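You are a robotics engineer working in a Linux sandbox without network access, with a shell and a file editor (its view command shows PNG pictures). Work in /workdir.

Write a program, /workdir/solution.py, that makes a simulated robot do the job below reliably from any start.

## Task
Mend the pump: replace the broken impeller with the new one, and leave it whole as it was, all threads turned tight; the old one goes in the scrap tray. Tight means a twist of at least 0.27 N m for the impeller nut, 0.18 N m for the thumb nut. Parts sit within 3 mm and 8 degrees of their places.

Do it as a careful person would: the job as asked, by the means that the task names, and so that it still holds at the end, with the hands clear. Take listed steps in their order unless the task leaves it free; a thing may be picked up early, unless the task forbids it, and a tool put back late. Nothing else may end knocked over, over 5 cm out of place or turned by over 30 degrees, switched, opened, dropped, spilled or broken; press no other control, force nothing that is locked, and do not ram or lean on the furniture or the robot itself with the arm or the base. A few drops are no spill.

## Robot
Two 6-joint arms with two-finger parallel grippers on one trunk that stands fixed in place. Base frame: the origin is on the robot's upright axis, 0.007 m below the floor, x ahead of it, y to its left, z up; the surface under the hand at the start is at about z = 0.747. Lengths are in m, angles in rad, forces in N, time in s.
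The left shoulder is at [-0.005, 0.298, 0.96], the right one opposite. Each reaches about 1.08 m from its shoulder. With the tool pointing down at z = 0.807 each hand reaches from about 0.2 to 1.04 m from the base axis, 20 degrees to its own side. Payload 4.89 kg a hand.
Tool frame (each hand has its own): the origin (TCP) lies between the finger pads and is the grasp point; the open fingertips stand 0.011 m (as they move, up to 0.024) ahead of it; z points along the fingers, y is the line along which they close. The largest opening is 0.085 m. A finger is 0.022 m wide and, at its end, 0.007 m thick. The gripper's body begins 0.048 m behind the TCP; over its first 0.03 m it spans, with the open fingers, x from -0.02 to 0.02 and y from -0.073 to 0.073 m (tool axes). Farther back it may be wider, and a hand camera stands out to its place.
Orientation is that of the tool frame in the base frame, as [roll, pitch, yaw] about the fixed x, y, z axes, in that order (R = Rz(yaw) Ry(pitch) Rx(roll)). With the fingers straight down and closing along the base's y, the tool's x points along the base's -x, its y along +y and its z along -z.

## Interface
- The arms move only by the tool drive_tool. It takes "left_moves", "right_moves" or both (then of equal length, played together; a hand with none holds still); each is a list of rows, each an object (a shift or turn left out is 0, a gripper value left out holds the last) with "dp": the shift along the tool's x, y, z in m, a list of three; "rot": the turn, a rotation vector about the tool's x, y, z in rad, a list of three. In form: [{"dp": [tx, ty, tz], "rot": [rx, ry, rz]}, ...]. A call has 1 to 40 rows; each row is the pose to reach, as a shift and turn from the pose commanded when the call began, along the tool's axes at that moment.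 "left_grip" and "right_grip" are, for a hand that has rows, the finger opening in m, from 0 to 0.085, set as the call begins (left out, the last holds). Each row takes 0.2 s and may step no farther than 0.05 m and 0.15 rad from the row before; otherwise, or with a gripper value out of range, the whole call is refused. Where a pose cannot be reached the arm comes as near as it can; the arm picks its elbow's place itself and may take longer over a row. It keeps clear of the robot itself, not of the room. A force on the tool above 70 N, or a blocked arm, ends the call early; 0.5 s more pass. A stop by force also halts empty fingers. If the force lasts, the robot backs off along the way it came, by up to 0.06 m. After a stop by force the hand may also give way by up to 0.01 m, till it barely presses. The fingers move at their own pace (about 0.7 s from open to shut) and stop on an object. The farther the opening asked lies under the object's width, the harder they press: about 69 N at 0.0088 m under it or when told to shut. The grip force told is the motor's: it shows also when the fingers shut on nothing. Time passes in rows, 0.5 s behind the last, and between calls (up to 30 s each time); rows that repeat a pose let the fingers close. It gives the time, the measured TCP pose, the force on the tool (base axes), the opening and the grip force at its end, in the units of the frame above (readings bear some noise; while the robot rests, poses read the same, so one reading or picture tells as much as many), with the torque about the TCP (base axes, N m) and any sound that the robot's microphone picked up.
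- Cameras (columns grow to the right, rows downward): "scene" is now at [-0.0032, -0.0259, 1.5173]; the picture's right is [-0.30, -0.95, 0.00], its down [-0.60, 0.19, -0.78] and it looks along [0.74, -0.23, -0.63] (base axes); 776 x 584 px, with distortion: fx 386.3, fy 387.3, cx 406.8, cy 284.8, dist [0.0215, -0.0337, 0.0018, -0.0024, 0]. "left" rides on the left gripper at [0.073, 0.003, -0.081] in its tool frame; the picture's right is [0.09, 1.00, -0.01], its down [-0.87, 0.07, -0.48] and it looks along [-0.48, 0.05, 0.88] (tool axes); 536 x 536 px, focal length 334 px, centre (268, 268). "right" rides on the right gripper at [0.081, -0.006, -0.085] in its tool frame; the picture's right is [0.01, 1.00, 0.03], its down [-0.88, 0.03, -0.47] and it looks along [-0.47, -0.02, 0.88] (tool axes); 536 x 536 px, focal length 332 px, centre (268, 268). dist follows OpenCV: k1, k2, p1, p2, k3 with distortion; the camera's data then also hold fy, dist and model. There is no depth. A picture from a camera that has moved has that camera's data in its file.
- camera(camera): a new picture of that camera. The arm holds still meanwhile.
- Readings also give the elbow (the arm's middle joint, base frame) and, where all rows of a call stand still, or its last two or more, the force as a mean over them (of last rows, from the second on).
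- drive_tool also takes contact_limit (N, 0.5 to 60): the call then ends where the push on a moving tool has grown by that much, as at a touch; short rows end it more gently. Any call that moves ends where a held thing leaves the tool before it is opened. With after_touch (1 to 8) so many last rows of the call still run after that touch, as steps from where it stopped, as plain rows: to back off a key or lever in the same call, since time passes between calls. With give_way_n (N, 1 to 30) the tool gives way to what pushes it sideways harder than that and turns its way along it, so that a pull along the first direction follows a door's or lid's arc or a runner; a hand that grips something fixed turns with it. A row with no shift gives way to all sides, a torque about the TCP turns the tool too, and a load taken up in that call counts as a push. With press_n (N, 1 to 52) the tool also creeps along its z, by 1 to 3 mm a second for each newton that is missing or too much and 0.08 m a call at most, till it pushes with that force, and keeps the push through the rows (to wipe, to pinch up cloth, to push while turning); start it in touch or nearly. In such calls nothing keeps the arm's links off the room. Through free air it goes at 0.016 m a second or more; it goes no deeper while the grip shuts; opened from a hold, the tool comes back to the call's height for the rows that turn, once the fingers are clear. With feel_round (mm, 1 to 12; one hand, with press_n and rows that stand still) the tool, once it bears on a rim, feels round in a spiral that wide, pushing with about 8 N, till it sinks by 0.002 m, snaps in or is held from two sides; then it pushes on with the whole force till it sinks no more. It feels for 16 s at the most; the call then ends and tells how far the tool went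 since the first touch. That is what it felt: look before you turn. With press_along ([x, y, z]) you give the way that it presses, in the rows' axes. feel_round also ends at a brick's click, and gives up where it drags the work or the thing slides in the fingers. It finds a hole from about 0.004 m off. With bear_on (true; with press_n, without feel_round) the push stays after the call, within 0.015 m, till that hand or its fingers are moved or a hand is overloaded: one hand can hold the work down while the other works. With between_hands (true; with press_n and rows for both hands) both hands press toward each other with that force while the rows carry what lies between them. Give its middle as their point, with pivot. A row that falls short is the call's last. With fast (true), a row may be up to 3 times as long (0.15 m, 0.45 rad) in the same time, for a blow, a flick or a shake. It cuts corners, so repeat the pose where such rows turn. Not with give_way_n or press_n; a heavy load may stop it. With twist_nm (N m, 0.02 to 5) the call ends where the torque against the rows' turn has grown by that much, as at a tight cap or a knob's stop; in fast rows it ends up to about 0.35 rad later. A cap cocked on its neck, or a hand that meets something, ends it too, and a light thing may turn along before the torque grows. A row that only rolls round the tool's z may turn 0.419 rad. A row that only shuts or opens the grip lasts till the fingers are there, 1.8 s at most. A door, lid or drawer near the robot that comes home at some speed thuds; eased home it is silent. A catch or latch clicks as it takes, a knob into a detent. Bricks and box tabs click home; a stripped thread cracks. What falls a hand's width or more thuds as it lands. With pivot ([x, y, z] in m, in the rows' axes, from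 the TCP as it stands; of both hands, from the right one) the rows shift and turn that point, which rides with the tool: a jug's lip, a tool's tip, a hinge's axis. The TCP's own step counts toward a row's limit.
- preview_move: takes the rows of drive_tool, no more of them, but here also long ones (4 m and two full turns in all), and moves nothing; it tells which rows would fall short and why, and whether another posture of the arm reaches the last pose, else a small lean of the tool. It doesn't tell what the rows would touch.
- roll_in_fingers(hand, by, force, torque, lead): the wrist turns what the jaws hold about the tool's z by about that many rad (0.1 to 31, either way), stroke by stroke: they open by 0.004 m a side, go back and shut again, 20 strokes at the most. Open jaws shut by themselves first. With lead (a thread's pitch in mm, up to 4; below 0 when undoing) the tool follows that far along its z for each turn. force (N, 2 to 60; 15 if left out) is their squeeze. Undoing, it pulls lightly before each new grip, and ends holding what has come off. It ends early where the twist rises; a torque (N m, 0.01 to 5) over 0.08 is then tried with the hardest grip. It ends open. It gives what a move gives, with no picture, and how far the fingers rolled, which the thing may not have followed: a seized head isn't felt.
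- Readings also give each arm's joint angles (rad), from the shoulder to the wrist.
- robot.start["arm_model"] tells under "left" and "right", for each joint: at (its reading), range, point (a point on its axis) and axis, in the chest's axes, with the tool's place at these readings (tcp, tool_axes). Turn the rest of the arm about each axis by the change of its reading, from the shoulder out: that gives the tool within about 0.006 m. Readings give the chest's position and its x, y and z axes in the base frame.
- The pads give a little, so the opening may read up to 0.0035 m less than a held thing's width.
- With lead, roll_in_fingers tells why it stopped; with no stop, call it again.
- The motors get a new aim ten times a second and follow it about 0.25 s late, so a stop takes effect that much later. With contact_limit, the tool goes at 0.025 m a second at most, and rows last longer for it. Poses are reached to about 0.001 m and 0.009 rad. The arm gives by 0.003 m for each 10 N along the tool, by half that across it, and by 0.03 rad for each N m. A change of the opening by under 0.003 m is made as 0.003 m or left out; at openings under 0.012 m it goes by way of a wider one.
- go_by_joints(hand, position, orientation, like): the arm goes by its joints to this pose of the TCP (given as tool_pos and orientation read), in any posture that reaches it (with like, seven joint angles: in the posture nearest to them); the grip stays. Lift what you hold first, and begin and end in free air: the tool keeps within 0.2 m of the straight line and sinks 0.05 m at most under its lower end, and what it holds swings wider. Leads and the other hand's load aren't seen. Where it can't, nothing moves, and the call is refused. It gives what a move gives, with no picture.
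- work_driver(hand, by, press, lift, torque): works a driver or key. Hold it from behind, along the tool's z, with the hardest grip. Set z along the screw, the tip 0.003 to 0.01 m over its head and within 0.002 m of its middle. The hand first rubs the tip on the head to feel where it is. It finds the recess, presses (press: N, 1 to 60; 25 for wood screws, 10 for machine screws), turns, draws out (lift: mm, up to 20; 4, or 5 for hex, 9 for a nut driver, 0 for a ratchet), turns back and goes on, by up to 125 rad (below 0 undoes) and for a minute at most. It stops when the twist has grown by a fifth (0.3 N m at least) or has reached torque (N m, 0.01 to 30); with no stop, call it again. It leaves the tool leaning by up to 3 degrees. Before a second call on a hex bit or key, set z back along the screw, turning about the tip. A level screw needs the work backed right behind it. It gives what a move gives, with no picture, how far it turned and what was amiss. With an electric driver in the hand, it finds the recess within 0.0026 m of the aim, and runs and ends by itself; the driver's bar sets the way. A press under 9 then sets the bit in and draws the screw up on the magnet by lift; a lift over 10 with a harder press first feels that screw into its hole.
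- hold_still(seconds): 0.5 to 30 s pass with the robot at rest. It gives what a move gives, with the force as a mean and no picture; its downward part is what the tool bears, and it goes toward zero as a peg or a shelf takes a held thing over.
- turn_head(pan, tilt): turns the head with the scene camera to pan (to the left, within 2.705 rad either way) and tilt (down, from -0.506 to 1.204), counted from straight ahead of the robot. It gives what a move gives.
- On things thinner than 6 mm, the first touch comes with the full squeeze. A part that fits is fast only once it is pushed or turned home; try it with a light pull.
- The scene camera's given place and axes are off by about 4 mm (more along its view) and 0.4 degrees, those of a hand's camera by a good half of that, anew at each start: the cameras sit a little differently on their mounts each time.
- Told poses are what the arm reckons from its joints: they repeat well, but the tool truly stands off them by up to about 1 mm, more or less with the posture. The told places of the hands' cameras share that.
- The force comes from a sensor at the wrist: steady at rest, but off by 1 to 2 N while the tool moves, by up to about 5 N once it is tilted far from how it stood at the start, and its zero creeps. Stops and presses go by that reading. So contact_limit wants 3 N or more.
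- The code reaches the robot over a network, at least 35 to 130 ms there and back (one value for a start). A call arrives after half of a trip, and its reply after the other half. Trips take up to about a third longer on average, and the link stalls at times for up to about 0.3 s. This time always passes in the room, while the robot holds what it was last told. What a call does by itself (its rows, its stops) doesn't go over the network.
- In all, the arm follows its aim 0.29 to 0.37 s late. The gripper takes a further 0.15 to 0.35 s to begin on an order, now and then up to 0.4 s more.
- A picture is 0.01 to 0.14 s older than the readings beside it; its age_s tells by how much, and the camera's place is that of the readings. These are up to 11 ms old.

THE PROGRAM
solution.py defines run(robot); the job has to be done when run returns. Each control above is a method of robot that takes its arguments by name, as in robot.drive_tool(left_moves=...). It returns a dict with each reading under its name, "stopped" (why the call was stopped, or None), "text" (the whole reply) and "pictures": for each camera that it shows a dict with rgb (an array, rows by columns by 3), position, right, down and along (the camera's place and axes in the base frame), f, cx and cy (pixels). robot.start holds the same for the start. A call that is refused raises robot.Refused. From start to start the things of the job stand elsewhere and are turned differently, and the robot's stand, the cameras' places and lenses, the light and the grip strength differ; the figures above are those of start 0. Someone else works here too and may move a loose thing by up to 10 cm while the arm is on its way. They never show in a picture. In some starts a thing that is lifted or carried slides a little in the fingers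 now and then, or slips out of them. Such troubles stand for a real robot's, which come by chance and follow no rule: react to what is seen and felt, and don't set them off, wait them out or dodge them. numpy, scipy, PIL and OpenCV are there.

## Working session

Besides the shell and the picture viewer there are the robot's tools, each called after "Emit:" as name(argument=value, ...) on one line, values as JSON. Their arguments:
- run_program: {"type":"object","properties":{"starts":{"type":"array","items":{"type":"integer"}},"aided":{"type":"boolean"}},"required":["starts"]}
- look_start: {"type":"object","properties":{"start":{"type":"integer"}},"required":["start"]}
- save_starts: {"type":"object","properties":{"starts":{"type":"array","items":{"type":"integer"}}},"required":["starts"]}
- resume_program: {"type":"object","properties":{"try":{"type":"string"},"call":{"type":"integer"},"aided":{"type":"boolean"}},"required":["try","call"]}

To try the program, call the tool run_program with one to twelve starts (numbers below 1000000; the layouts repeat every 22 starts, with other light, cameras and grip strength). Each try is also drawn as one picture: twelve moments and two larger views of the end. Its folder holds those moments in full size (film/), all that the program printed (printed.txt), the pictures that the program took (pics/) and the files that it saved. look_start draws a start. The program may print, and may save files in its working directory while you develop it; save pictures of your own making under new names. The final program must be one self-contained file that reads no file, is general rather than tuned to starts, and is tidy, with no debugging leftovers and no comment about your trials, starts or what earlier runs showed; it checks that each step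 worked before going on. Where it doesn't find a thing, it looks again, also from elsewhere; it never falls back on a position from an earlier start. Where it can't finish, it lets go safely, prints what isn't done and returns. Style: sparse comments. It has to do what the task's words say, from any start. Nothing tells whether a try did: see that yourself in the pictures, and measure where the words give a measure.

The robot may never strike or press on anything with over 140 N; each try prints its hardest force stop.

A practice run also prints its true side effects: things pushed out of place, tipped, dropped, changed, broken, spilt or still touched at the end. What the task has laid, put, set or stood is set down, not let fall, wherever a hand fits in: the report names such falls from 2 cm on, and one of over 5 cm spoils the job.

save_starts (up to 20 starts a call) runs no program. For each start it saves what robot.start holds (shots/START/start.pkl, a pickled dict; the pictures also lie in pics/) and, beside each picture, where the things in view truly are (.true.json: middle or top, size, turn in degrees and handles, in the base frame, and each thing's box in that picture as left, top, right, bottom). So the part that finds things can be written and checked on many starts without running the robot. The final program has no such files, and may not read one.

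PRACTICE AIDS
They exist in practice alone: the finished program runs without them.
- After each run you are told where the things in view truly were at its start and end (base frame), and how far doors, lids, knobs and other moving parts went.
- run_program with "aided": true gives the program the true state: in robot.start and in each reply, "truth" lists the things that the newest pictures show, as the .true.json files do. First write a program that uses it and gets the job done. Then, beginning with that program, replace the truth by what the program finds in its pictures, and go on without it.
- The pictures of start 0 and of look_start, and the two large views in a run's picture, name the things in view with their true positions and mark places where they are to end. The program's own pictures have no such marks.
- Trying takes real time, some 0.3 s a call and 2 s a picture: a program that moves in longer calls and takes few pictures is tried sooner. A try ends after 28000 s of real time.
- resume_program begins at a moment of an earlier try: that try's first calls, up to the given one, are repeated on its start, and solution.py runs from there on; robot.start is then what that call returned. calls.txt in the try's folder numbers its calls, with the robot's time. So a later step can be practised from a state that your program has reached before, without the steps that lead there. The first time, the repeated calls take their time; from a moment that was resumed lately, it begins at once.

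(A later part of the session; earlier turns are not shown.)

```bash
cd /workdir && sed -n 331,640p src/f_job.py; cat src/z_dev.py build.py lg.sh sv.py dv.py
```

```text
    def clasp(self, hand, part, pose, rot):
        """From above, shut the fingers on an upright part."""
        kind, width = part.kind, part.kind.grip * pose.scale
        level = pose.world([0, 0, kind.shape.top]) - tip_length(width) * rot[:, 2] + 0.009 * norm(rot[:2, 2]) * UP
        hand.go(level + 0.006 * UP, rot, step=0.012, grip=width + (0.009 if kind is WASHER else 0.014))
        hand.settle(level + 0.006 * UP, rot)
        goal = level - kind.depth * pose.scale * UP
        if kind is WASHER and not part.mounted:
            hand.lower(0.014)
        else:
            hand.go(goal, rot, step=0.003, contact_limit=5)
        if hand.pose.pos[2] > level[2] - 0.4 * kind.depth:
            raise Trouble(f'the fingers landed on the {kind.name}')
        hand.grip(width - 0.007)
        if not hand.holding or abs(hand.gap - width) > 0.005:
            raise Trouble(f'the fingers missed the {kind.name}')

    def take_up(self, hand, part, pose):
        held = hand.pose.relative(pose)
        hand.load, hand.held = part, held._replace(pos=held.pos * [1, 0, 1])
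        part.mounted, part.pose = False, None

    def in_fingers(self, hand, view):
        """Where the held part shows in the tool frame, if it shows clearly."""
        kind, view.blockers = hand.load.kind, []
        pose, clear = track(view, kind.shape, view.tool.carrying(hand.held), 6 * MM,
                            np.radians(np.arange(-9, 10, 1.5)) if kind is COVER else None)
        seen = view.tool.relative(pose)
        note('held', kind.name, hand.held.pos / MM, 'seen', (seen.pos - hand.held.pos) / MM, np.degrees(rotvec(seen.rot @ hand.held.rot.T)[2]), 'q', clear)  #DBG
        return seen if clear > 0.4 else None

    def pick(self, hand, part, rots):
        """Pick a part off the table; a first grip across the last one centres it."""
        pose = part.pose
        for count, rot in enumerate(rots):
            if count:
                hand.release(part.kind.grip * pose.scale + 0.009)
                hand.go(hand.aim.pos + 0.004 * UP)
                hand.roll_to(hand.roll_at(hand.aim.pos, rot)[0])
            self.clasp(hand, part, pose, rot)
            across = hand.pose.rot[:, 1]
            pose = part.pose = pose._replace(pos=pose.pos - hand.pose.local(pose.pos)[1] * at(across, 0))
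        self.take_up(hand, part, pose)
        hand.go(hand.aim.pos + 0.02 * UP, step=0.006)
        seen = self.in_fingers(hand, hand.view())
        if seen and len(rots) == 1:
            hand.held = seen

    def set_down(self, hand, place, rot=None):
        part = hand.load
        if rot is None:
            rot = facing(self.pump.yaw if part.kind is COVER else 0)
        pos = place - rot @ hand.held.pos
        self.travel(hand, pos + 0.03 * UP, rot)
        hand.go(pos + 0.011 * UP, rot, step=0.01)
        if not hand.lower(0.024, 1.5 * MM):
            raise Trouble(f'the {part.kind.name} met nothing to stand on')
        part.pose = Pose(at(hand.pose.world(hand.held.pos), place[2]), spin(hand.pose.carrying(hand.held).yaw), self.pump.scale)
        hand.release(hand.gap + 0.014)
        hand.go(hand.aim.pos + 0.04 * UP, step=0.015)

    def fetch(self, part):
        """Get a loose part into the working hand, upright and centred."""
        for _ in range(4):
            hand = self.find(part)
            point = part.pose.world([0, 0, part.kind.shape.top]) + 0.015 * UP
            rots = [facing(part.pose.yaw)] if part.kind is COVER else [facing(-np.pi / 4), facing(np.pi / 4)]
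            if hand is self.hand and hand.strain(point) < 0 and all(self.room(Pose(point, rot), part) > 0.003 for rot in rots):
                return self.pick(hand, part, rots)
            rot, _ = self.posture(hand, [point], part)
            self.pick(hand, part, [rot])
            self.set_down(hand, self.free_spot(part, [hand, self.hand]), rot)
        raise Trouble(f'the {part.kind.name} stays out of reach')

    def tug(self):
        """Pull lightly on what the fingers hold; true if it stays."""
        hand = self.hand
        level = hand.pose.pos[2]
        hand.work(at(hand.aim.pos, level + 2.6 * MM))
        fast = hand.pose.pos[2] < level + 1.2 * MM
        if fast:
            hand.work(at(hand.aim.pos, level))
        return fast

    def regrip(self, part, roll):
        hand, width = self.hand, part.kind.grip * self.pump.scale
        pos = at((hand.pose.pos + hand.aim.pos) / 2, hand.pose.pos[2])
        hand.release(width + 0.008)
        hand.roll_to(roll, pos)
        hand.grip(width - 0.007)
        if not hand.holding:
            raise Trouble(f'the fingers lost the {part.kind.name}')

    def stroke(self, part, roll, **options):
        hand = self.hand
        turn = roll - hand.roll
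        return hand.work(at(hand.aim.pos, hand.pose.pos[2] - part.kind.pitch * turn / (2 * np.pi)), turn, **options)

    def undo(self, part, pose):
        """Unscrew the gripped nut; gives its pose once it is free."""
        hand = self.hand
        level = hand.pose.pos[2]
        for _ in range(14):
            self.stroke(part, -ROLL_LIMIT)
            foot = pose.pos[2] + hand.pose.pos[2] - level
            if foot > self.pump.world(part.seat)[2] + 3 * part.kind.pitch and not self.tug():
                return pose._replace(pos=at(hand.pose.pos, pose.pos[2] + hand.pose.pos[2] - level))
            self.regrip(part, ROLL_LIMIT)
        raise Trouble(f'the {part.kind.name} does not come off')

    def grip_roll(self, part):
        if part.kind is COVER:
            return self.hand.roll_at(self.pump.pos, facing(self.pump.yaw))[0]
        return ROLL_LIMIT if part.kind.pitch else 1.0

    def check_seat(self, part):
        views = self.inspect_pump(at(part.seat, 0.155), self.grip_roll(part), grip=part.kind.grip + 0.02)
        rise = self.height_on_seat(views, part)
        if rise is not None:
            part.mounted, part.dropped = True, False
        return rise

    def take_off(self, part):
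        """Lift a part off the pump; false if it is no longer on it."""
        hand = self.hand
        rise = self.check_seat(part) if part.mounted or part.dropped else None
        if not part.mounted:
            return False
        pose = self.pump.carrying(Pose(part.seat + max(rise or 0, 0) * UP * bool(part.kind.pitch)))
        self.clasp(hand, part, pose, facing(hand.aim.yaw))
        if part.kind.pitch:
            pose = self.undo(part, pose)
        self.take_up(hand, part, pose)
        if hand.go(hand.aim.pos + (self.pump.world(part.peg)[2] + 0.006 - pose.pos[2]) * UP, step=0.004, contact_limit=10):
            hand.load, part.mounted = None, True
            raise Trouble(f'the {part.kind.name} is stuck')
        hand.go(hand.aim.pos + 0.012 * UP)
        if abs(hand.roll) > 1.5:
            hand.roll_to(0)
        self.in_fingers(hand, hand.view())  #DBG
        return True

    def remove(self, part):
        if self.take_off(part):
            self.set_down(self.hand, self.free_spot(part, [self.hand]))
        elif part.dropped:
            self.find(part)

    def scrap(self, part):
        hand = self.hand
        self.take_off(part)
        self.find_tray()
        if hand.load and hand.strain(self.tray + 0.2 * UP) > 0:
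            self.set_down(hand, self.free_spot(part, self.hands))
        rot = facing(0)
        if not hand.load:
            hand = self.best_hand([self.tray + 0.05 * UP])
            self.find(part, hand)
            rot, _ = self.posture(hand, [part.pose.pos + 0.04 * UP, self.tray + 0.03 * UP, self.tray + 0.1 * UP], part)
            self.pick(hand, part, [rot])
        for _ in range(3):
            self.travel(hand, self.tray + 0.15 * UP - rot @ hand.held.pos + 0.05 * rot[:, 1] * np.sign(hand.shoulder[1] - self.tray[1]), rot)
            spots = Plan(hand.view(), self.table + 0.014).spots(TRAY, 1)
            note('tray', self.tray / MM, [(a, b / MM) for a, b in spots])  #DBG
            if spots and spots[0][0] > 0.15:
                before, self.tray = self.tray, spots[0][1]
                if norm(self.tray - before) < 0.04:
                    break
            else:
                self.find_tray()
        self.set_down(hand, at(self.tray, self.table + 0.004), rot)
        view = self.look_at(hand, self.tray, 0.14, part, 0.085)
        note('tray after', [(a, b / MM) for a, b in Plan(view, self.table + 0.014).spots(TRAY, 1)], track(view, part.kind.shape, part.pose, 0.01))  #DBG

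    def put_on(self, part):
        """Slide the held part onto its shaft or studs as far as it goes."""
        hand, kind = self.hand, part.kind
        roll = -ROLL_LIMIT if kind.pitch else self.grip_roll(part)
        views = self.inspect_pump(at(part.seat, 0.159), roll, hand.held.pos[2] + 0.024)
        seen = self.in_fingers(hand, views[1])
        self.in_fingers(hand, views[0])  #DBG
        if seen and norm(seen.pos - hand.held.pos) > 1.5 * MM:
            hand.held = seen
        turn = wrap(self.pump.yaw - hand.aim.carrying(hand.held).yaw, np.pi) if kind is COVER else 0
        rot = facing(hand.aim.yaw + turn)
        mouth = self.pump.world(at(part.seat, 0.1483) if kind is COVER else part.peg) - rot @ hand.held.pos
        needed = 2.4 * MM if kind.pitch else 0.008
        for offset in np.r_[np.zeros((1, 3)), 0.9 * MM * ring(6), 1.8 * MM * ring(10)]:
            hand.go(mouth + offset + 0.003 * UP, rot, step=0.008)
            hand.settle(mouth + offset + 0.003 * UP, rot)
            hand.lower(0.014)
            note('sunk', (mouth[2] - hand.pose.pos[2]) / MM, offset / MM)  #DBG
            if mouth[2] - hand.pose.pos[2] > needed:
                break
        else:
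            raise Trouble(f'the {kind.name} does not go on')
        if not kind.pitch:
            seat = self.pump.world(part.seat) - rot @ hand.held.pos
            hand.go(at(hand.aim.pos, seat[2] + 0.003), rot, step=0.003, contact_limit=8)
            hand.go(hand.aim.pos - 0.01 * UP, step=MM, contact_limit=5)
            note('seated', (hand.pose.pos[2] - seat[2]) / MM)  #DBG
        hand.load, part.mounted = None, True

    def start_thread(self, part):
        hand = self.hand
        for _ in range(3):
            self.stroke(part, ROLL_LIMIT, press_n=4)
            hand.aim = hand.aim.moved([0, 0, -1.6 * MM, 0, 0, 0])
            caught = self.tug()
            if not caught:
                hand.lower(0.006)
            self.regrip(part, -ROLL_LIMIT)
            if caught:
                return
        raise Trouble(f'the {part.kind.name} does not take the thread')

    def run_down(self, part, foot):
        """Turn the gripped nut, whose foot lies so far below the tool, till it meets its seat."""
        hand = self.hand
        for _ in range(12):
            left = hand.pose.pos[2] - foot - self.pump.world(part.seat)[2]
            note('left', left / MM)  #DBG
            if self.stroke(part, ROLL_LIMIT, twist_nm=0.12, pace=0.41 if left > 2.2 * MM else 0.15):
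                return
            self.regrip(part, -ROLL_LIMIT)
        raise Trouble(f'the {part.kind.name} does not come to its seat')

    def tighten(self, part):
        hand, target = self.hand, part.kind.torque
        for _ in range(3):
            self.regrip(part, -2.0)
            hand.rest()
            zero = hand.read('ft_torque')[2]
            hand.grip(0)
            twist = 0.0
            while hand.roll < ROLL_LIMIT - 0.2:
                self.stroke(part, hand.roll + np.clip(0.8 * (target - twist), 0.04, 0.2), pace=0.1)
                hand.rest()
                twist = hand.read('ft_torque')[2] - zero
                note('twist', twist, hand.roll)  #DBG
                if twist >= target:
                    return
        raise Trouble(f'the {part.kind.name} does not get tight')

    def mount(self, part):
        hand, kind = self.hand, part.kind
        rise = self.check_seat(part) if part.mounted or part.dropped else None
        if rise is None:
            part.mounted = False
            self.fetch(part)
            self.put_on(part)
        elif kind.pitch:
            hand.roll_to(-ROLL_LIMIT)
            self.clasp(hand, part, self.pump.carrying(Pose(part.seat + rise * UP)), facing(hand.aim.yaw))
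        if kind.pitch:
            if rise is None or rise > 4 * MM:
                self.start_thread(part)
            self.run_down(part, tip_length(kind.grip) + (kind.shape.top - kind.depth) * self.pump.scale)
            self.tighten(part)
        self.withdraw(hand)
        rise = self.check_seat(part)
        if rise is None or rise > 2 * MM:
            raise Trouble(f'the {kind.name} is not on its seat')

    def withdraw(self, hand):
        if hand.holding:
            hand.release(hand.gap + 0.012)
        if not hand.parked and hand.aim.pos[2] < self.table + 0.2:
            hand.go(hand.aim.pos + 0.03 * UP, step=0.012)

    def let_go(self):
        """Set down whatever is held and lift the fingers clear."""
        for hand in self.hands:
            try:
                if hand.load:
                    hand.go(hand.aim.pos + 0.02 * UP, step=0.005)
                    self.set_down(hand, self.free_spot(hand.load, [hand]), spin(-hand.aim.yaw) @ hand.aim.rot)
                else:
                    self.withdraw(hand)
            except (Trouble, self.robot.Refused) as trouble:
                print(f'While letting go: {trouble}.')

    def persist(self, step, arguments):
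        for _ in range(5):
            try:
                step(*arguments)
                return True
            except (Trouble, self.robot.Refused) as trouble:
                print(f'Hitch: {trouble}.')
                note('HITCH', str(trouble))  #DBG
                self.let_go()
        return False


def run(robot):
    job = Job(robot)
    job = restore(job)  #DBG
    steps = job.steps()
    steps = steps[getattr(job, 'done', 0):]  #DBG
    while steps and job.persist(*steps[0][1:]):
        steps.pop(0)
        if checkpoint(job, steps): return  #DBG
    for hand in job.hands:
        job.persist(hand.park, ())
    print('Not done: ' + '; '.join(step[0] for step in steps) + '.' if steps else 'The pump is mended.')


import time as _time, pickle as _pickle, sys as _sys, base64 as _b64, traceback as _tb
_T0 = _time.time(); _N = {'call': 0, 'view': 0}; _LAST = {}
def _f(a):
    if isinstance(a, (list, tuple)): return '[' + ','.join(_f(x) for x in a) + ']'
    if isinstance(a, np.ndarray): return _f(a.tolist())
    if isinstance(a, float): return f'{a:.3f}' if abs(a) < 1.05 else f'{a:.2f}' if abs(a) < 10 else f'{a:.1f}'
    return str(a)
def note(*a):
    with open('log.txt', 'a') as f: print('#', *[_f(x) for x in a], file=f)
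def trace(h, o):
    names = [fr.name for fr in _tb.extract_stack()[-5:-2]]
    r = h.readings; e = np.round((h.pose.pos - h.aim.pos) * 1e4).astype(int)
    with open('log.txt', 'a') as f:
        print(f"{_N['call']} {_time.time()-_T0:.0f}s t={r['time']} {'.'.join(names[-3:])} {h.side[0]} p={r[h.side+'_tool_pos']} e={e.tolist()} z={np.round(h.pose.rot[:2,2]*1000).astype(int).tolist()} roll={h.roll:.2f} F={r[h.side+'_ft_force']} Tz={r[h.side+'_ft_torque'][2]} g={h.gap} gf={r[h.side+'_grasp_force']}".replace(', ', ','), file=f)
        for l in r['text'].split('\n'):
            if not l.startswith(('left', 'right', 'time', 'chest', 'head')): print('      >', l[:240], file=f)
def keep(view, hand=None):
    _N['view'] += 1
    pic = dict(_LAST['pic']); pic['rgb'] = None
    _pickle.dump(dict(pic=pic, call=_N['call'], truth=_LAST.get('truth'), **(dict(p=view.tool.pos, R=view.tool.rot, gap=view.gap, fix=hand.fix, load=hand.load and hand.load.kind.name, held=hand.held and tuple(hand.held)) if hand else {})), open(f"v{_N['call']:04d}.pkl", 'wb'))
    note('view', _N['call'], hand.side if hand else 'scene')
def _state(job):
    P = lambda p: p and tuple(p)
    return dict(done=job.done, table=job.table, pump=P(job.pump), tray=job.tray, home=job.home, head=job.head, hand=job.hands.index(job.hand), model=job.hands[0].readings['arm_model'],
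                parts=[(p.mounted, P(p.pose), p.dropped) for p in job.parts], hands=[(P(h.aim), h.fix, h.parked, h.sense) for h in job.hands])
def checkpoint(job, steps):
    job.done = len(job.steps()) - len(steps)
    note('=== DONE', job.done, job.steps()[job.done - 1][0], 'call', _N['call'], f'{_time.time()-_T0:.0f}s')
    _pickle.dump(dict(_state(job), call=_N['call']), open(f'state{job.done}.pkl', 'wb'))
    return job.done >= STOP
def restore(job):
    if STATE:
        s = _pickle.loads(_b64.b64decode(STATE)); P = lambda p: p and Pose(*p)
        job.done, job.table, job.pump, job.tray, job.home, job.head, job.hand = s['done'], s['table'], P(s['pump']), s['tray'], s['home'], s['head'], job.hands[s['hand']]
        for p, (m, q, d) in zip(job.parts, s['parts']): p.mounted, p.pose, p.dropped = m, P(q), d
        for h, (a, f, k, n) in zip(job.hands, s['hands']): h.aim, h.fix, h.parked, h.sense = P(a), f, k, n
    return job
class _Spy:
    def __init__(s, robot):
        s._r, s.Refused, s.start = robot, robot.Refused, robot.start
        if STATE:
            st = _pickle.loads(_b64.b64decode(STATE)); _N['call'] = st['call']
            s.start = dict(s.hold_still(seconds=0.5), arm_model=st['model'])
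    def __getattr__(s, name):
        def call(**kw):
            _N['call'] += 1
            r = getattr(s._r, name)(**kw)
            if name == 'camera': _LAST.update(pic=r['pictures'][kw['camera']], truth=r.get('truth'))
            return r
        return call
_run = run
def run(robot):
    try: _run(_Spy(robot))
    except Exception:
        note(_tb.format_exc()); raise
import glob, sys, base64, argparse
a = argparse.ArgumentParser(); a.add_argument('--final', action='store_true'); a.add_argument('--stop', type=int, default=99); a.add_argument('--state'); a.add_argument('--extra'); a.add_argument('--out', default='solution.py')
a = a.parse_args()
s = ''.join(open(f).read() for f in sorted(glob.glob('/workdir/src/[a-y]_*.py')))
if a.final: s = ''.join(l for l in s.splitlines(True) if '#DBG' not in l)
else:
    s += f"\nSTOP = {a.stop}\nSTATE = {base64.b64encode(open(a.state,'rb').read()) if a.state else None!r}\n" + open('/workdir/src/z_dev.py').read()
    if a.extra: s += open(a.extra).read()
compile(s, 'solution.py', 'exec'); open('/workdir/' + a.out, 'w').write(s); print(len(s.splitlines()), 'lines')
#!/bin/bash
# notes of a run, twist lines joined
grep '^#' runs/$1/log.txt | grep -v '# view' | awk '/^# twist/{printf "%s@%s ",$3,$4; t=1; next} /^# left/{printf "L%s ",$3; t=1; next} {if(t)print ""; t=0; print}' | cut -c1-${2:-420}
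from dv import *
# sv.py cols scale run:call,call ...
ims=[]
for a in sys.argv[3:]:
    r,c=a.split(':')
    for k in c.split(','):
        v=lv(r,int(k)); im=draw(v,[],1,text=f'{r} {k}',gain=1.3); h,w=im.shape[:2]; im=im[:536,(w-536)//2:(w-536)//2+536]
        im=cv2.copyMakeBorder(im,0,536-im.shape[0],0,536-im.shape[1],0)
        ims.append(cv2.resize(im,None,fx=float(sys.argv[2]),fy=float(sys.argv[2]),interpolation=cv2.INTER_AREA))
sheet(ims,int(sys.argv[1]))
import pickle, glob, json, os, sys
for f in sorted(glob.glob('/workdir/src/[a-d]*.py')): exec(compile(open(f).read(), f, 'exec'))
def load(path, gap=0.085, fix=np.zeros(6)):
    d = pickle.load(open(path, 'rb'))
    v = View(d['pic'], fix, Pose(d['p'], d['R']) if 'p' in d else None, d.get('gap', gap)); v.truth = d.get('truth'); v.raw = d['pic']['rgb']
    return v
def loadpng(path, gap=0.085, fix=np.zeros(6), start=1):
    pic = json.load(open(path[:-4]+'.json')); pic['rgb'] = cv2.imread(path)[..., ::-1].copy()
    side = path[:-4].split('_')[-1]
    S = pickle.load(open(f'/workdir/shots/{start}/start.pkl', 'rb'))
    c0 = camera_pose(S['pictures'][side]); R0 = Rotation.from_euler('xyz', S[side+'_orientation']).as_matrix()
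    c = camera_pose(pic)
    v = View(pic, fix, Pose(c.world(c0.local(np.array(S[side+'_tool_pos']))), c.rot @ c0.rot.T @ R0), gap); v.raw = pic['rgb']
    return v
def draw(v, items, sc=2, half=None, gain=1.5, text=''):
    im = np.clip(255*(v.raw[..., ::-1]/255.)**(1/gain), 0, 255).astype(np.uint8)
    im = cv2.resize(im, None, fx=sc, fy=sc, interpolation=cv2.INTER_CUBIC)
    allp = []
    for shape, pose in items:
        p, n = v.edges(shape, pose)
        px = (v.project(pose.world(p))+0.5)*sc-0.5; allp.append(px)
        for u in px: cv2.circle(im, tuple(np.round(u*16).astype(int)), 12, (0,255,0), -1, cv2.LINE_AA, 4)
    if half:
        a = np.vstack(allp); c = ((a.min(0)+a.max(0))/2).astype(int) if len(a) else np.array(im.shape[1::-1])//2
        im = cv2.copyMakeBorder(im, half, half, half, half, 0)[c[1]:c[1]+2*half, c[0]:c[0]+2*half].copy()
    cv2.putText(im, text, (3, 14), 0, 0.45, (0,255,255), 1)
    return im
def sheet(ims, cols, out='/workdir/tmp/a.png'):
    ims = list(ims)
    while len(ims) % cols: ims.append(ims[0]*0)
    cv2.imwrite(out, np.vstack([np.hstack(ims[i:i+cols]) for i in range(0, len(ims), cols)]))
def lv(run, call):
    run = glob.glob(f'/workdir/runs/{run}')[0]
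    P = sorted(glob.glob(run+'/v[0-9]*.pkl')); f = f'{run}/v{call:04d}.pkl'; d = pickle.load(open(f, 'rb'))
    I = sorted(glob.glob(run+'/pics/*.png'), key=lambda x: int(os.path.basename(x).split('_')[0]))[-len(P):]
    d['pic']['rgb'] = cv2.imread(I[P.index(f)])[..., ::-1].copy()
    v = View(d['pic'], d.get('fix', np.zeros(6)), Pose(d['p'], d['R']) if 'p' in d else None, d.get('gap', .085)); v.truth = d.get('truth'); v.raw = d['pic']['rgb']; v.d = d; v.file = I[P.index(f)]
    return v
def calls(run): return [int(f[-8:-4]) for f in sorted(glob.glob(f'/workdir/runs/{run}/v[0-9]*.pkl'))]
```

```bash
cd /workdir && ls runs | tail -20; ls runs/015_start20 | grep -v '^v[0-9]'; ./lg.sh 015_start20 200 | cut -c1-220
```

```text
014_start0
014_start2
014_start20
014_start21
015_start0
015_start2
015_start20
015_start21
016_start0
016_start15
016_start17
016_start2
016_start24
016_start4
016_start44
016_start9
017_start0
017_start15
017_start2
017_start24
calls.txt
film
film.png
log.txt
pics
printed.txt
solution.py
state1.pkl
state10.pkl
state11.pkl
state12.pkl
state13.pkl
state14.pkl
state2.pkl
state3.pkl
state4.pkl
state5.pkl
state6.pkl
state7.pkl
state8.pkl
state9.pkl
# touch 742.5
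# touch 906.2
# scale 0.990 strain 0.041
# touch 905.9
# scale 0.988 strain -0.016
# fix [0.171,0.280,0.678,-1.43,-3.12,-0.440] [850.0,-255.6,742.5] -24.3 q 0.790
# === DONE 1 find the pump call 49 105s
# pump [849.5,-255.7,742.5] -24.4 moved [-0.494,-0.133,0.000] q 0.787 [[0.047,0.097],[-0.221,-0.386]]
# seat thumb nut rise 1.000 q 0.881 col 1.000
# held thumb nut [-0.100,0.000,33.4] seen [0.484,-0.137,-0.002] -0.000 q 0.987
# === DONE 2 take off the thumb nut call 109 327s
# pump [850.2,-255.3,742.5] -24.3 moved [0.688,0.385,0.000] q 0.754 [[0.321,0.324],[-0.131,-0.105]]
# seat thumb nut rise 0.000 q 0.877 col 1.000
# held thumb nut [0.131,-0.000,32.8] seen [0.684,-0.169,0.002] 0.000 q 0.912
# === DONE 3 take off the thumb nut call 173 556s
# pump [850.0,-255.5,742.5] -24.2 moved [-0.235,-0.231,0.000] q 0.747 [[0.162,-0.132],[-0.179,0.103]]
# seat cover rise 0.000 q 0.736 col 0.997
# held cover [-0.173,0.000,58.9] seen [0.074,0.475,-0.003] 0.171 q 0.697
# === DONE 4 take off the cover call 196 595s
# pump [850.1,-255.7,742.5] -24.0 moved [0.083,-0.123,0.000] q 0.848 [[0.192,0.062],[-0.227,-0.085]]
# seat impeller nut rise 1.000 q 0.932 col 1.000
# held impeller nut [0.027,-0.000,26.7] seen [-0.573,0.040,-0.001] 0.000 q 0.824
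# === DONE 5 take off the impeller nut call 251 753s
# pump [850.0,-255.5,742.5] -23.8 moved [-0.109,0.142,0.000] q 0.862 [[-0.135,0.189],[0.129,-0.105]]
# seat washer rise 0.000 q 0.900 col 1.000
# held washer [-0.426,-0.000,22.6] seen [-0.399,0.212,0.001] -0.000 q 0.882
# === DONE 6 take off the washer call 274 789s
# pump [849.9,-255.7,742.5] -23.9 moved [-0.009,-0.180,0.000] q 0.867 [[-0.065,0.204],[0.173,-0.208]]
# seat broken impeller rise -0.500 q 0.930 col 0.951
# held broken impeller [-0.009,0.000,38.5] seen [-0.059,0.105,0.000] -0.000 q 0.752
#   cand broken impeller [614.5,72.7,742.5] q 0.949 col 1.000
#   cand broken impeller [614.5,72.7,742.5] q 0.949 col 1.000
# held broken impeller [3.66,-0.000,39.7] seen [0.160,-1.16,-0.032] 0.000 q 0.832
# tray [888.6,0.029,756.5] [[0.3193682,[883.1,-10.9,756.5]]]
# tray after [[0.36770472,[913.5,15.1,756.5]]] [[[0.883,-0.010,0.746],[[0.852,-0.523,0.000],[0.523,0.852,0.000],[0.000,0.000,1.000]],0.988],0.933]
# === DONE 7 put the broken impeller in the scrap tray call 317 859s
#   cand new impeller [848.8,-507.4,742.5] q 0.935 col 0.978
#   cand new impeller [937.2,-687.7,742.5] q 0.608 col 0.817
#   cand new impeller [872.1,-287.2,742.5] q 0.440 col 0.365
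#   cand new impeller [989.3,-507.0,742.5] q 0.318 col 1.000
#   cand new impeller [848.8,-507.4,742.5] q 0.935 col 0.978
#   cand new impeller [849.2,-507.7,742.5] q 0.906 col 0.945
#   cand new impeller [928.3,-698.4,742.5] q 0.419 col 0.892
#   cand new impeller [957.6,-491.9,742.5] q 0.225 col 0.386
#   cand new impeller [849.2,-507.7,742.5] q 0.902 col 0.945
# held new impeller [-0.666,0.000,37.9] seen [0.424,0.195,-0.000] 0.000 q 0.799
# pump [850.1,-255.4,742.5] -24.1 moved [0.119,0.275,0.000] q 0.813 [[-0.065,0.170],[0.131,-0.185]]
# held new impeller [-0.666,0.000,37.9] seen [-0.201,0.317,0.000] -0.000 q 0.866
# held new impeller [-0.666,0.000,37.9] seen [0.011,-0.106,-0.000] -0.000 q 0.816
# sunk 1.98 [0.000,0.000,0.000]
# sunk 1.88 [0.900,0.000,0.000]
# sunk 1.98 [0.450,0.779,0.000]
# sunk 2.68 [-0.450,0.779,0.000]
# sunk 2.68 [-0.900,0.000,0.000]
# sunk 11.2 [-0.450,-0.779,0.000]
# seated -0.121
# pump [849.9,-255.4,742.5] -24.1 moved [-0.124,0.017,0.000] q 0.827 [[-0.044,0.200],[0.075,-0.204]]
# seat new impeller rise 0.000 q 0.839 col 0.972
# === DONE 8 fit the new impeller call 385 953s
#   cand washer [573.0,-246.6,742.5] q 0.927 col 1.000
#   cand washer [438.9,-203.1,742.5] q 0.342 col 1.000
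#   cand washer [435.0,-222.2,742.5] q 0.302 col 1.000
#   cand washer [648.5,-256.2,742.5] q 0.548 col 0.000
#   cand washer [573.0,-246.6,742.5] q 0.927 col 1.000
# held washer [0.131,0.000,24.0] seen [0.323,-0.118,-0.000] -0.000 q 0.899
# pump [850.0,-255.4,742.5] -24.1 moved [0.033,-0.029,0.000] q 0.819 [[-0.100,0.337],[0.122,-0.262]]
# held washer [0.131,0.000,24.0] seen [0.541,0.232,-0.002] 0.000 q 0.844
# held washer [0.131,0.000,24.0] seen [0.370,-0.384,0.001] -0.000 q 0.880
# sunk 11.1 [0.000,0.000,0.000]
# seated 0.245
# pump [850.1,-255.6,742.5] -23.8 moved [0.157,-0.117,0.000] q 0.820 [[-0.167,0.043],[0.194,-0.191]]
# seat washer rise 0.000 q 0.815 col 1.000
# === DONE 9 fit the washer call 420 1007s
#   cand impeller nut [651.5,-330.6,742.5] q 0.850 col 1.000
#   cand impeller nut [651.5,-330.6,742.5] q 0.850 col 1.000
# held impeller nut [-0.229,0.000,26.8] seen [0.799,0.068,-0.000] -0.000 q 0.784
# pump [850.1,-255.7,742.5] -24.4 moved [-0.017,-0.113,0.000] q 0.861 [[0.122,-0.123],[-0.161,0.116]]
# held impeller nut [-0.229,0.000,26.8] seen [0.821,-0.360,-0.001] 0.000 q 0.798
# held impeller nut [-0.229,0.000,26.8] seen [0.642,-0.079,-0.003] -0.000 q 0.838
# sunk 2.78 [0.000,0.000,0.000]
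L7.99 L7.19 L5.89 L4.99 L4.69 L3.29 L2.29 0.360@-1.81 0.450@-1.77 
# pump [850.7,-255.7,742.5] -24.6 moved [0.569,0.007,0.000] q 0.852 [[-0.052,-0.029],[-0.064,0.043]]
# seat impeller nut rise -0.500 q 0.915 col 1.000
# === DONE 10 fit the impeller nut call 491 1188s
#   cand cover [684.3,-60.9,742.5] q 0.770 col 0.884
#   cand cover [684.3,-60.9,742.5] q 0.767 col 0.884
# held cover [0.301,-0.000,59.4] seen [0.277,-0.055,-0.001] -0.067 q 0.754
# pump [850.5,-256.0,742.5] -24.4 moved [-0.217,-0.314,0.000] q 0.832 [[-0.140,0.218],[0.340,0.083]]
# held cover [0.578,-0.055,59.4] seen [-0.147,-0.440,-0.000] 0.044 q 0.734
# held cover [0.578,-0.055,59.4] seen [0.441,-0.031,-0.000] 0.040 q 0.715
# sunk 11.2 [0.000,0.000,0.000]
# seated 0.355
# pump [851.1,-255.9,742.5] -24.5 moved [0.660,0.057,0.000] q 0.762 [[-0.090,-0.144],[0.115,0.044]]
# seat cover rise 0.000 q 0.754 col 0.989
# === DONE 11 fit the cover call 520 1236s
#   cand thumb nut [647.5,-256.6,742.5] q 0.886 col 1.000
#   cand thumb nut [647.5,-256.6,742.5] q 0.876 col 1.000
# held thumb nut [0.237,0.000,32.6] seen [-0.524,-0.047,-0.000] 0.000 q 0.920
# pump [850.8,-256.0,742.5] -24.5 moved [-0.325,-0.096,0.000] q 0.755 [[-0.024,0.098],[-0.066,-0.162]]
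# held thumb nut [0.237,0.000,32.6] seen [-0.374,0.038,-0.002] -0.000 q 0.921
# held thumb nut [0.237,0.000,32.6] seen [-0.593,0.033,0.002] -0.000 q 0.919
# sunk 0.607 [0.000,0.000,0.000]
# sunk -0.393 [0.900,0.000,0.000]
# sunk 0.507 [0.450,0.779,0.000]
# sunk 3.01 [-0.450,0.779,0.000]
L6.08 L5.18 L4.58 L3.68 L2.88 L2.18 L1.68 0.080@-1.80 0.100@-1.63 0.140@-1.47 0.210@-1.35 0.230@-1.27 0.200@-1.22 0.230@-1.13 0.210@-1.08 0.320@-1.012 
# pump [850.7,-255.5,742.5] -24.6 moved [-0.130,0.509,0.000] q 0.774 [[0.066,-0.019],[-0.150,-0.022]]
# seat thumb nut rise 0.000 q 0.838 col 1.000
# === DONE 12 fit the thumb nut call 625 1505s
#   cand thumb nut [630.1,-184.6,742.5] q 0.886 col 1.000
#   cand thumb nut [630.2,-184.6,742.5] q 0.886 col 1.000
# held thumb nut [0.855,0.000,32.4] seen [-0.284,0.246,-0.001] -0.000 q 0.966
# pump [851.4,-254.9,742.5] -24.6 moved [0.747,0.604,0.000] q 0.743 [[0.223,0.052],[-0.123,0.095]]
# held thumb nut [0.855,0.000,32.4] seen [0.015,0.106,0.000] 0.000 q 0.964
# held thumb nut [0.855,0.000,32.4] seen [-0.248,0.025,0.001] 0.000 q 0.963
# sunk -0.295 [0.000,0.000,0.000]
# sunk -1.09 [0.900,0.000,0.000]
# sunk 0.205 [0.450,0.779,0.000]
# sunk 2.61 [-0.450,0.779,0.000]
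L6.28 L5.78 L4.78 L4.08 L3.28 L2.08 L1.08 0.120@-1.80 0.210@-1.66 0.800@-1.61 
# pump [851.0,-255.1,742.5] -25.3 moved [-0.410,-0.215,0.000] q 0.756 [[0.231,0.236],[-0.007,-0.175]]
# seat thumb nut rise 0.000 q 0.895 col 1.000
# === DONE 13 fit the thumb nut call 714 1760s
# seek [902.0,-233.6,742.5] 0.776
# === DONE 14 leave the pump where it stood call 732 1829s
```

View /workdir/start0/pics/000_scene.png

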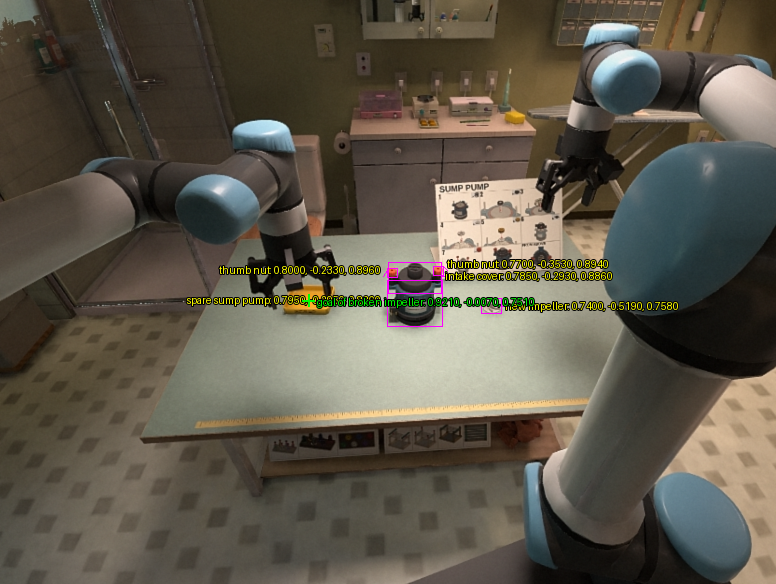

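```bash
cd /workdir && cat runs/015_start20/printed.txt | tail -20; for r in 015_start20 015_start21 015_start2 015_start0; do echo $r; grep -n -B0 '^# view\|^# ===' runs/$r/log.txt | sed 's/^[0-9]*:# //' | awk '/^view/{printf "%s%s ",$2,substr($3,1,1); next}{print " | " $0}' | cut -c1-200; done
```

```text
The pump is mended.
015_start20
3s 4s 5s  | --
13r 14r  | --
20r  | --
35r 36r  | --
43r  | --
45r  | --
47r  | --
49r  | --
 | === DONE 1 find the pump call 49 105s
 | --
51r  | --
53r  | --
101r  | --
102s  | --
 | === DONE 2 take off the thumb nut call 109 327s
 | --
113r  | --
115r  | --
165r  | --
166s  | --
 | === DONE 3 take off the thumb nut call 173 556s
 | --
177r  | --
179r  | --
188r  | --
189s  | --
 | === DONE 4 take off the cover call 196 595s
 | --
200r  | --
202r  | --
243r  | --
244s  | --
 | === DONE 5 take off the impeller nut call 251 753s
 | --
255r  | --
257r  | --
266r  | --
267s  | --
 | === DONE 6 take off the washer call 274 789s
 | --
278r  | --
280r  | --
286r  | --
287s 288s  | --
300l  | --
305l  | --
308l  | --
317l  | --
 | === DONE 7 put the broken impeller in the scrap tray call 317 859s
318s  | --
322r  | --
325r  | --
339r  | --
343r  | --
345r  | --
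383r  | --
385r  | --
 | === DONE 8 fit the new impeller call 385 953s
 | --
388r  | --
402r  | --
406r  | --
408r  | --
418r  | --
420r  | --
 | === DONE 9 fit the washer call 420 1007s
 | --
423r  | --
437r  | --
441r  | --
443r  | --
489r  | --
491r  | --
 | === DONE 10 fit the impeller nut call 491 1188s
 | --
495r  | --
503r  | --
507r  | --
509r  | --
518r  | --
520r  | --
 | === DONE 11 fit the cover call 520 1236s
 | --
523r  | --
539r  | --
543r  | --
545r  | --
623r  | --
625r  | --
 | === DONE 12 fit the thumb nut call 625 1505s
 | --
629r  | --
646r  | --
650r  | --
652r  | --
712r  | --
714r  | --
 | === DONE 13 fit the thumb nut call 714 1760s
 | --
717r  | --
732r  | --
 | === DONE 14 leave the pump where it stood call 732 1829s
015_start21
3s 4s 5s  | --
13l 14l  | --
20l  | --
39l 40l  | --
47l  | --
49l  | --
51l  | --
53l  | --
 | === DONE 1 find the pump call 53 115s
 | --
55l  | --
57l  | --
95l  | --
96s  | --
 | === DONE 2 take off the thumb nut call 103 260s
 | --
107l  | --
109l  | --
146l  | --
147s  | --
 | === DONE 3 take off the thumb nut call 154 419s
 | --
158l  | --
160l  | --
168l  | --
169s  | --
 | === DONE 4 take off the cover call 176 458s
 | --
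179l  | --
181l  | --
217l  | --
218s  | --
 | === DONE 5 take off the impeller nut call 224 597s
 | --
228l  | --
230l  | --
239l  | --
240s  | --
 | === DONE 6 take off the washer call 247 635s
 | --
251l  | --
253l  | --
261l  | --
262s 263s  | --
267s 269s 271s  | --
273s  | --
280s  | --
284s  | --
287l  | --
293l  | --
296l  | --
304l  | --
 | === DONE 7 put the broken impeller in the scrap tray call 304 721s
305s  | --
309r  | --
311r  | --
316r  | --
317s  | --
321s 323s 325s  | --
327s  | --
338l  | --
352l  | --
356l  | --
358l  | --
368l  | --
370l  | --
 | === DONE 8 fit the new impeller call 370 835s
 | --
373l  | --
388l  | --
392l  | --
394l  | --
424l  | --
426l  | --
 | === DONE 9 fit the washer call 426 931s
 | --
429l  | --
440l  | --
444l  | --
446l  | --
519l  | --
521l  | --
 | === DONE 10 fit the impeller nut call 521 1195s
 | --
525l  | --
530l  | --
534l  | --
536l  | --
545l  | --
547l  | --
 | === DONE 11 fit the cover call 547 1241s
 | --
550l  | --
561l  | --
565l  | --
567l  | --
591l  | --
593l  | --
652l  | --
654l  | --
655s  | --
659l  | --
663l  | --
667l  | --
671s  | --
673l  | --
675l  | --
679l  | --
683l  | --
687s  | --
689l  | --
691l  | --
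695l  | --
699l  | --
703s  | --
705l  | --
709l  | --
713l  | --
716l  | --
718l  | --
721l  | --
724l 
015_start2
3s 4s 5s  | --
13l 14l  | --
21l  | --
23l  | --
25l  | --
27l  | --
 | === DONE 1 find the pump call 27 37s
 | --
29l  | --
31l  | --
71l  | --
72s  | --
 | === DONE 2 take off the thumb nut call 79 198s
 | --
83l  | --
85l  | --
127l  | --
128s  | --
 | === DONE 3 take off the thumb nut call 135 372s
 | --
139l  | --
141l  | --
150l  | --
151s  | --
 | === DONE 4 take off the cover call 158 410s
 | --
161l  | --
163l  | --
201l  | --
202s  | --
 | === DONE 5 take off the impeller nut call 208 553s
 | --
212l  | --
214l  | --
220l  | --
221s  | --
 | === DONE 6 take off the washer call 228 588s
 | --
232l  | --
234l  | --
240l  | --
241s  | --
245l  | --
253l  | --
 | === DONE 7 put the broken impeller in the scrap tray call 253 625s
254s  | --
258r  | --
260r  | --
268r  | --
269s  | --
281l  | --
295l  | --
299l  | --
301l  | --
311l  | --
313l  | --
 | === DONE 8 fit the new impeller call 313 719s
 | --
316l  | --
330l  | --
334l  | --
336l  | --
347l  | --
349l  | --
 | === DONE 9 fit the washer call 349 777s
 | --
352l  | --
363l  | --
367l  | --
369l  | --
570l  | --
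572l  | --
750l  | --
752l  | --
926l  | --
928l  | --
1103l  | --
1105l 
015_start0
3s 4s 5s  | --
13r 14r  | --
21r  | --
23r  | --
25r  | --
27r  | --
 | === DONE 1 find the pump call 27 35s
 | --
29r  | --
31r  | --
71r  | --
72s  | --
 | === DONE 2 take off the thumb nut call 79 184s
 | --
83r  | --
85r  | --
127r  | --
128s  | --
 | === DONE 3 take off the thumb nut call 135 340s
 | --
139r  | --
141r  | --
150r  | --
151s  | --
 | === DONE 4 take off the cover call 158 379s
 | --
162r  | --
164r  | --
208r  | --
209s  | --
 | === DONE 5 take off the impeller nut call 216 534s
 | --
220r  | --
222r  | --
229r  | --
230s  | --
 | === DONE 6 take off the washer call 237 565s
 | --
241r  | --
243r  | --
252r  | --
253s 254s  | --
263r  | --
265r  | --
266s  | --
268r  | --
270r  | --
272r  | --
276s  | --
278r  | --
280r  | --
282r  | --
286s  | --
288r  | --
290r  | --
292r  | --
296s  | --
298r  | --
300r  | --
303r  | --
305r  | --
307r  | --
309r  | --
311r  | --
313r  | --
314s  | --
317r  | --
319r  | --
320s  | --
322r  | --
324r  | --
328s  | --
330r  | --
332r  | --
334r  | --
338s  | --
340r  | --
342r  | --
344r  | --
348s  | --
350r  | --
352r  | --
355r  | --
357r  | --
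359r  | --
361r  | --
363r  | --
365r  | --
366s  | --
369r  | --
371r  | --
372s  | --
374r  | --
376r  | --
380s  | --
382r  | --
384r  | --
386r  | --
390s  | --
392r  | --
394r  | --
396r  | --
400s  | --
402r  | --
404r  | --
407r  | --
409r  | --
411r  | --
413r  | --
415r  | --
417r  | --
418s  | --
421r  | --
423r  | --
424s  | --
426r  | --
428r  | --
432s  | --
434r  | --
436r  | --
438r  | --
442s  | --
444r  | --
446r  | --
450s  | --
452r  | --
454r  | --
457r  | --
459r  | --
461r  | --
463r  | --
465r  | --
467r  | --
468s  | --
471r  | --
473r  | --
474s  | --
476r  | --
478r  | --
482s  | --
484r  | --
486r  | --
490s  | --
492r  | --
494r  | --
496r  | --
500s  | --
502r  | --
504r  | --
507r  | --
509r  | --
511r  | --
513r  | --
515r  | --
517r 
```

```bash
cd /workdir && python3 sv.py 3 1.0 015_start20:200,202,343 015_start21:179,181,521
```

```text
(no output)
```

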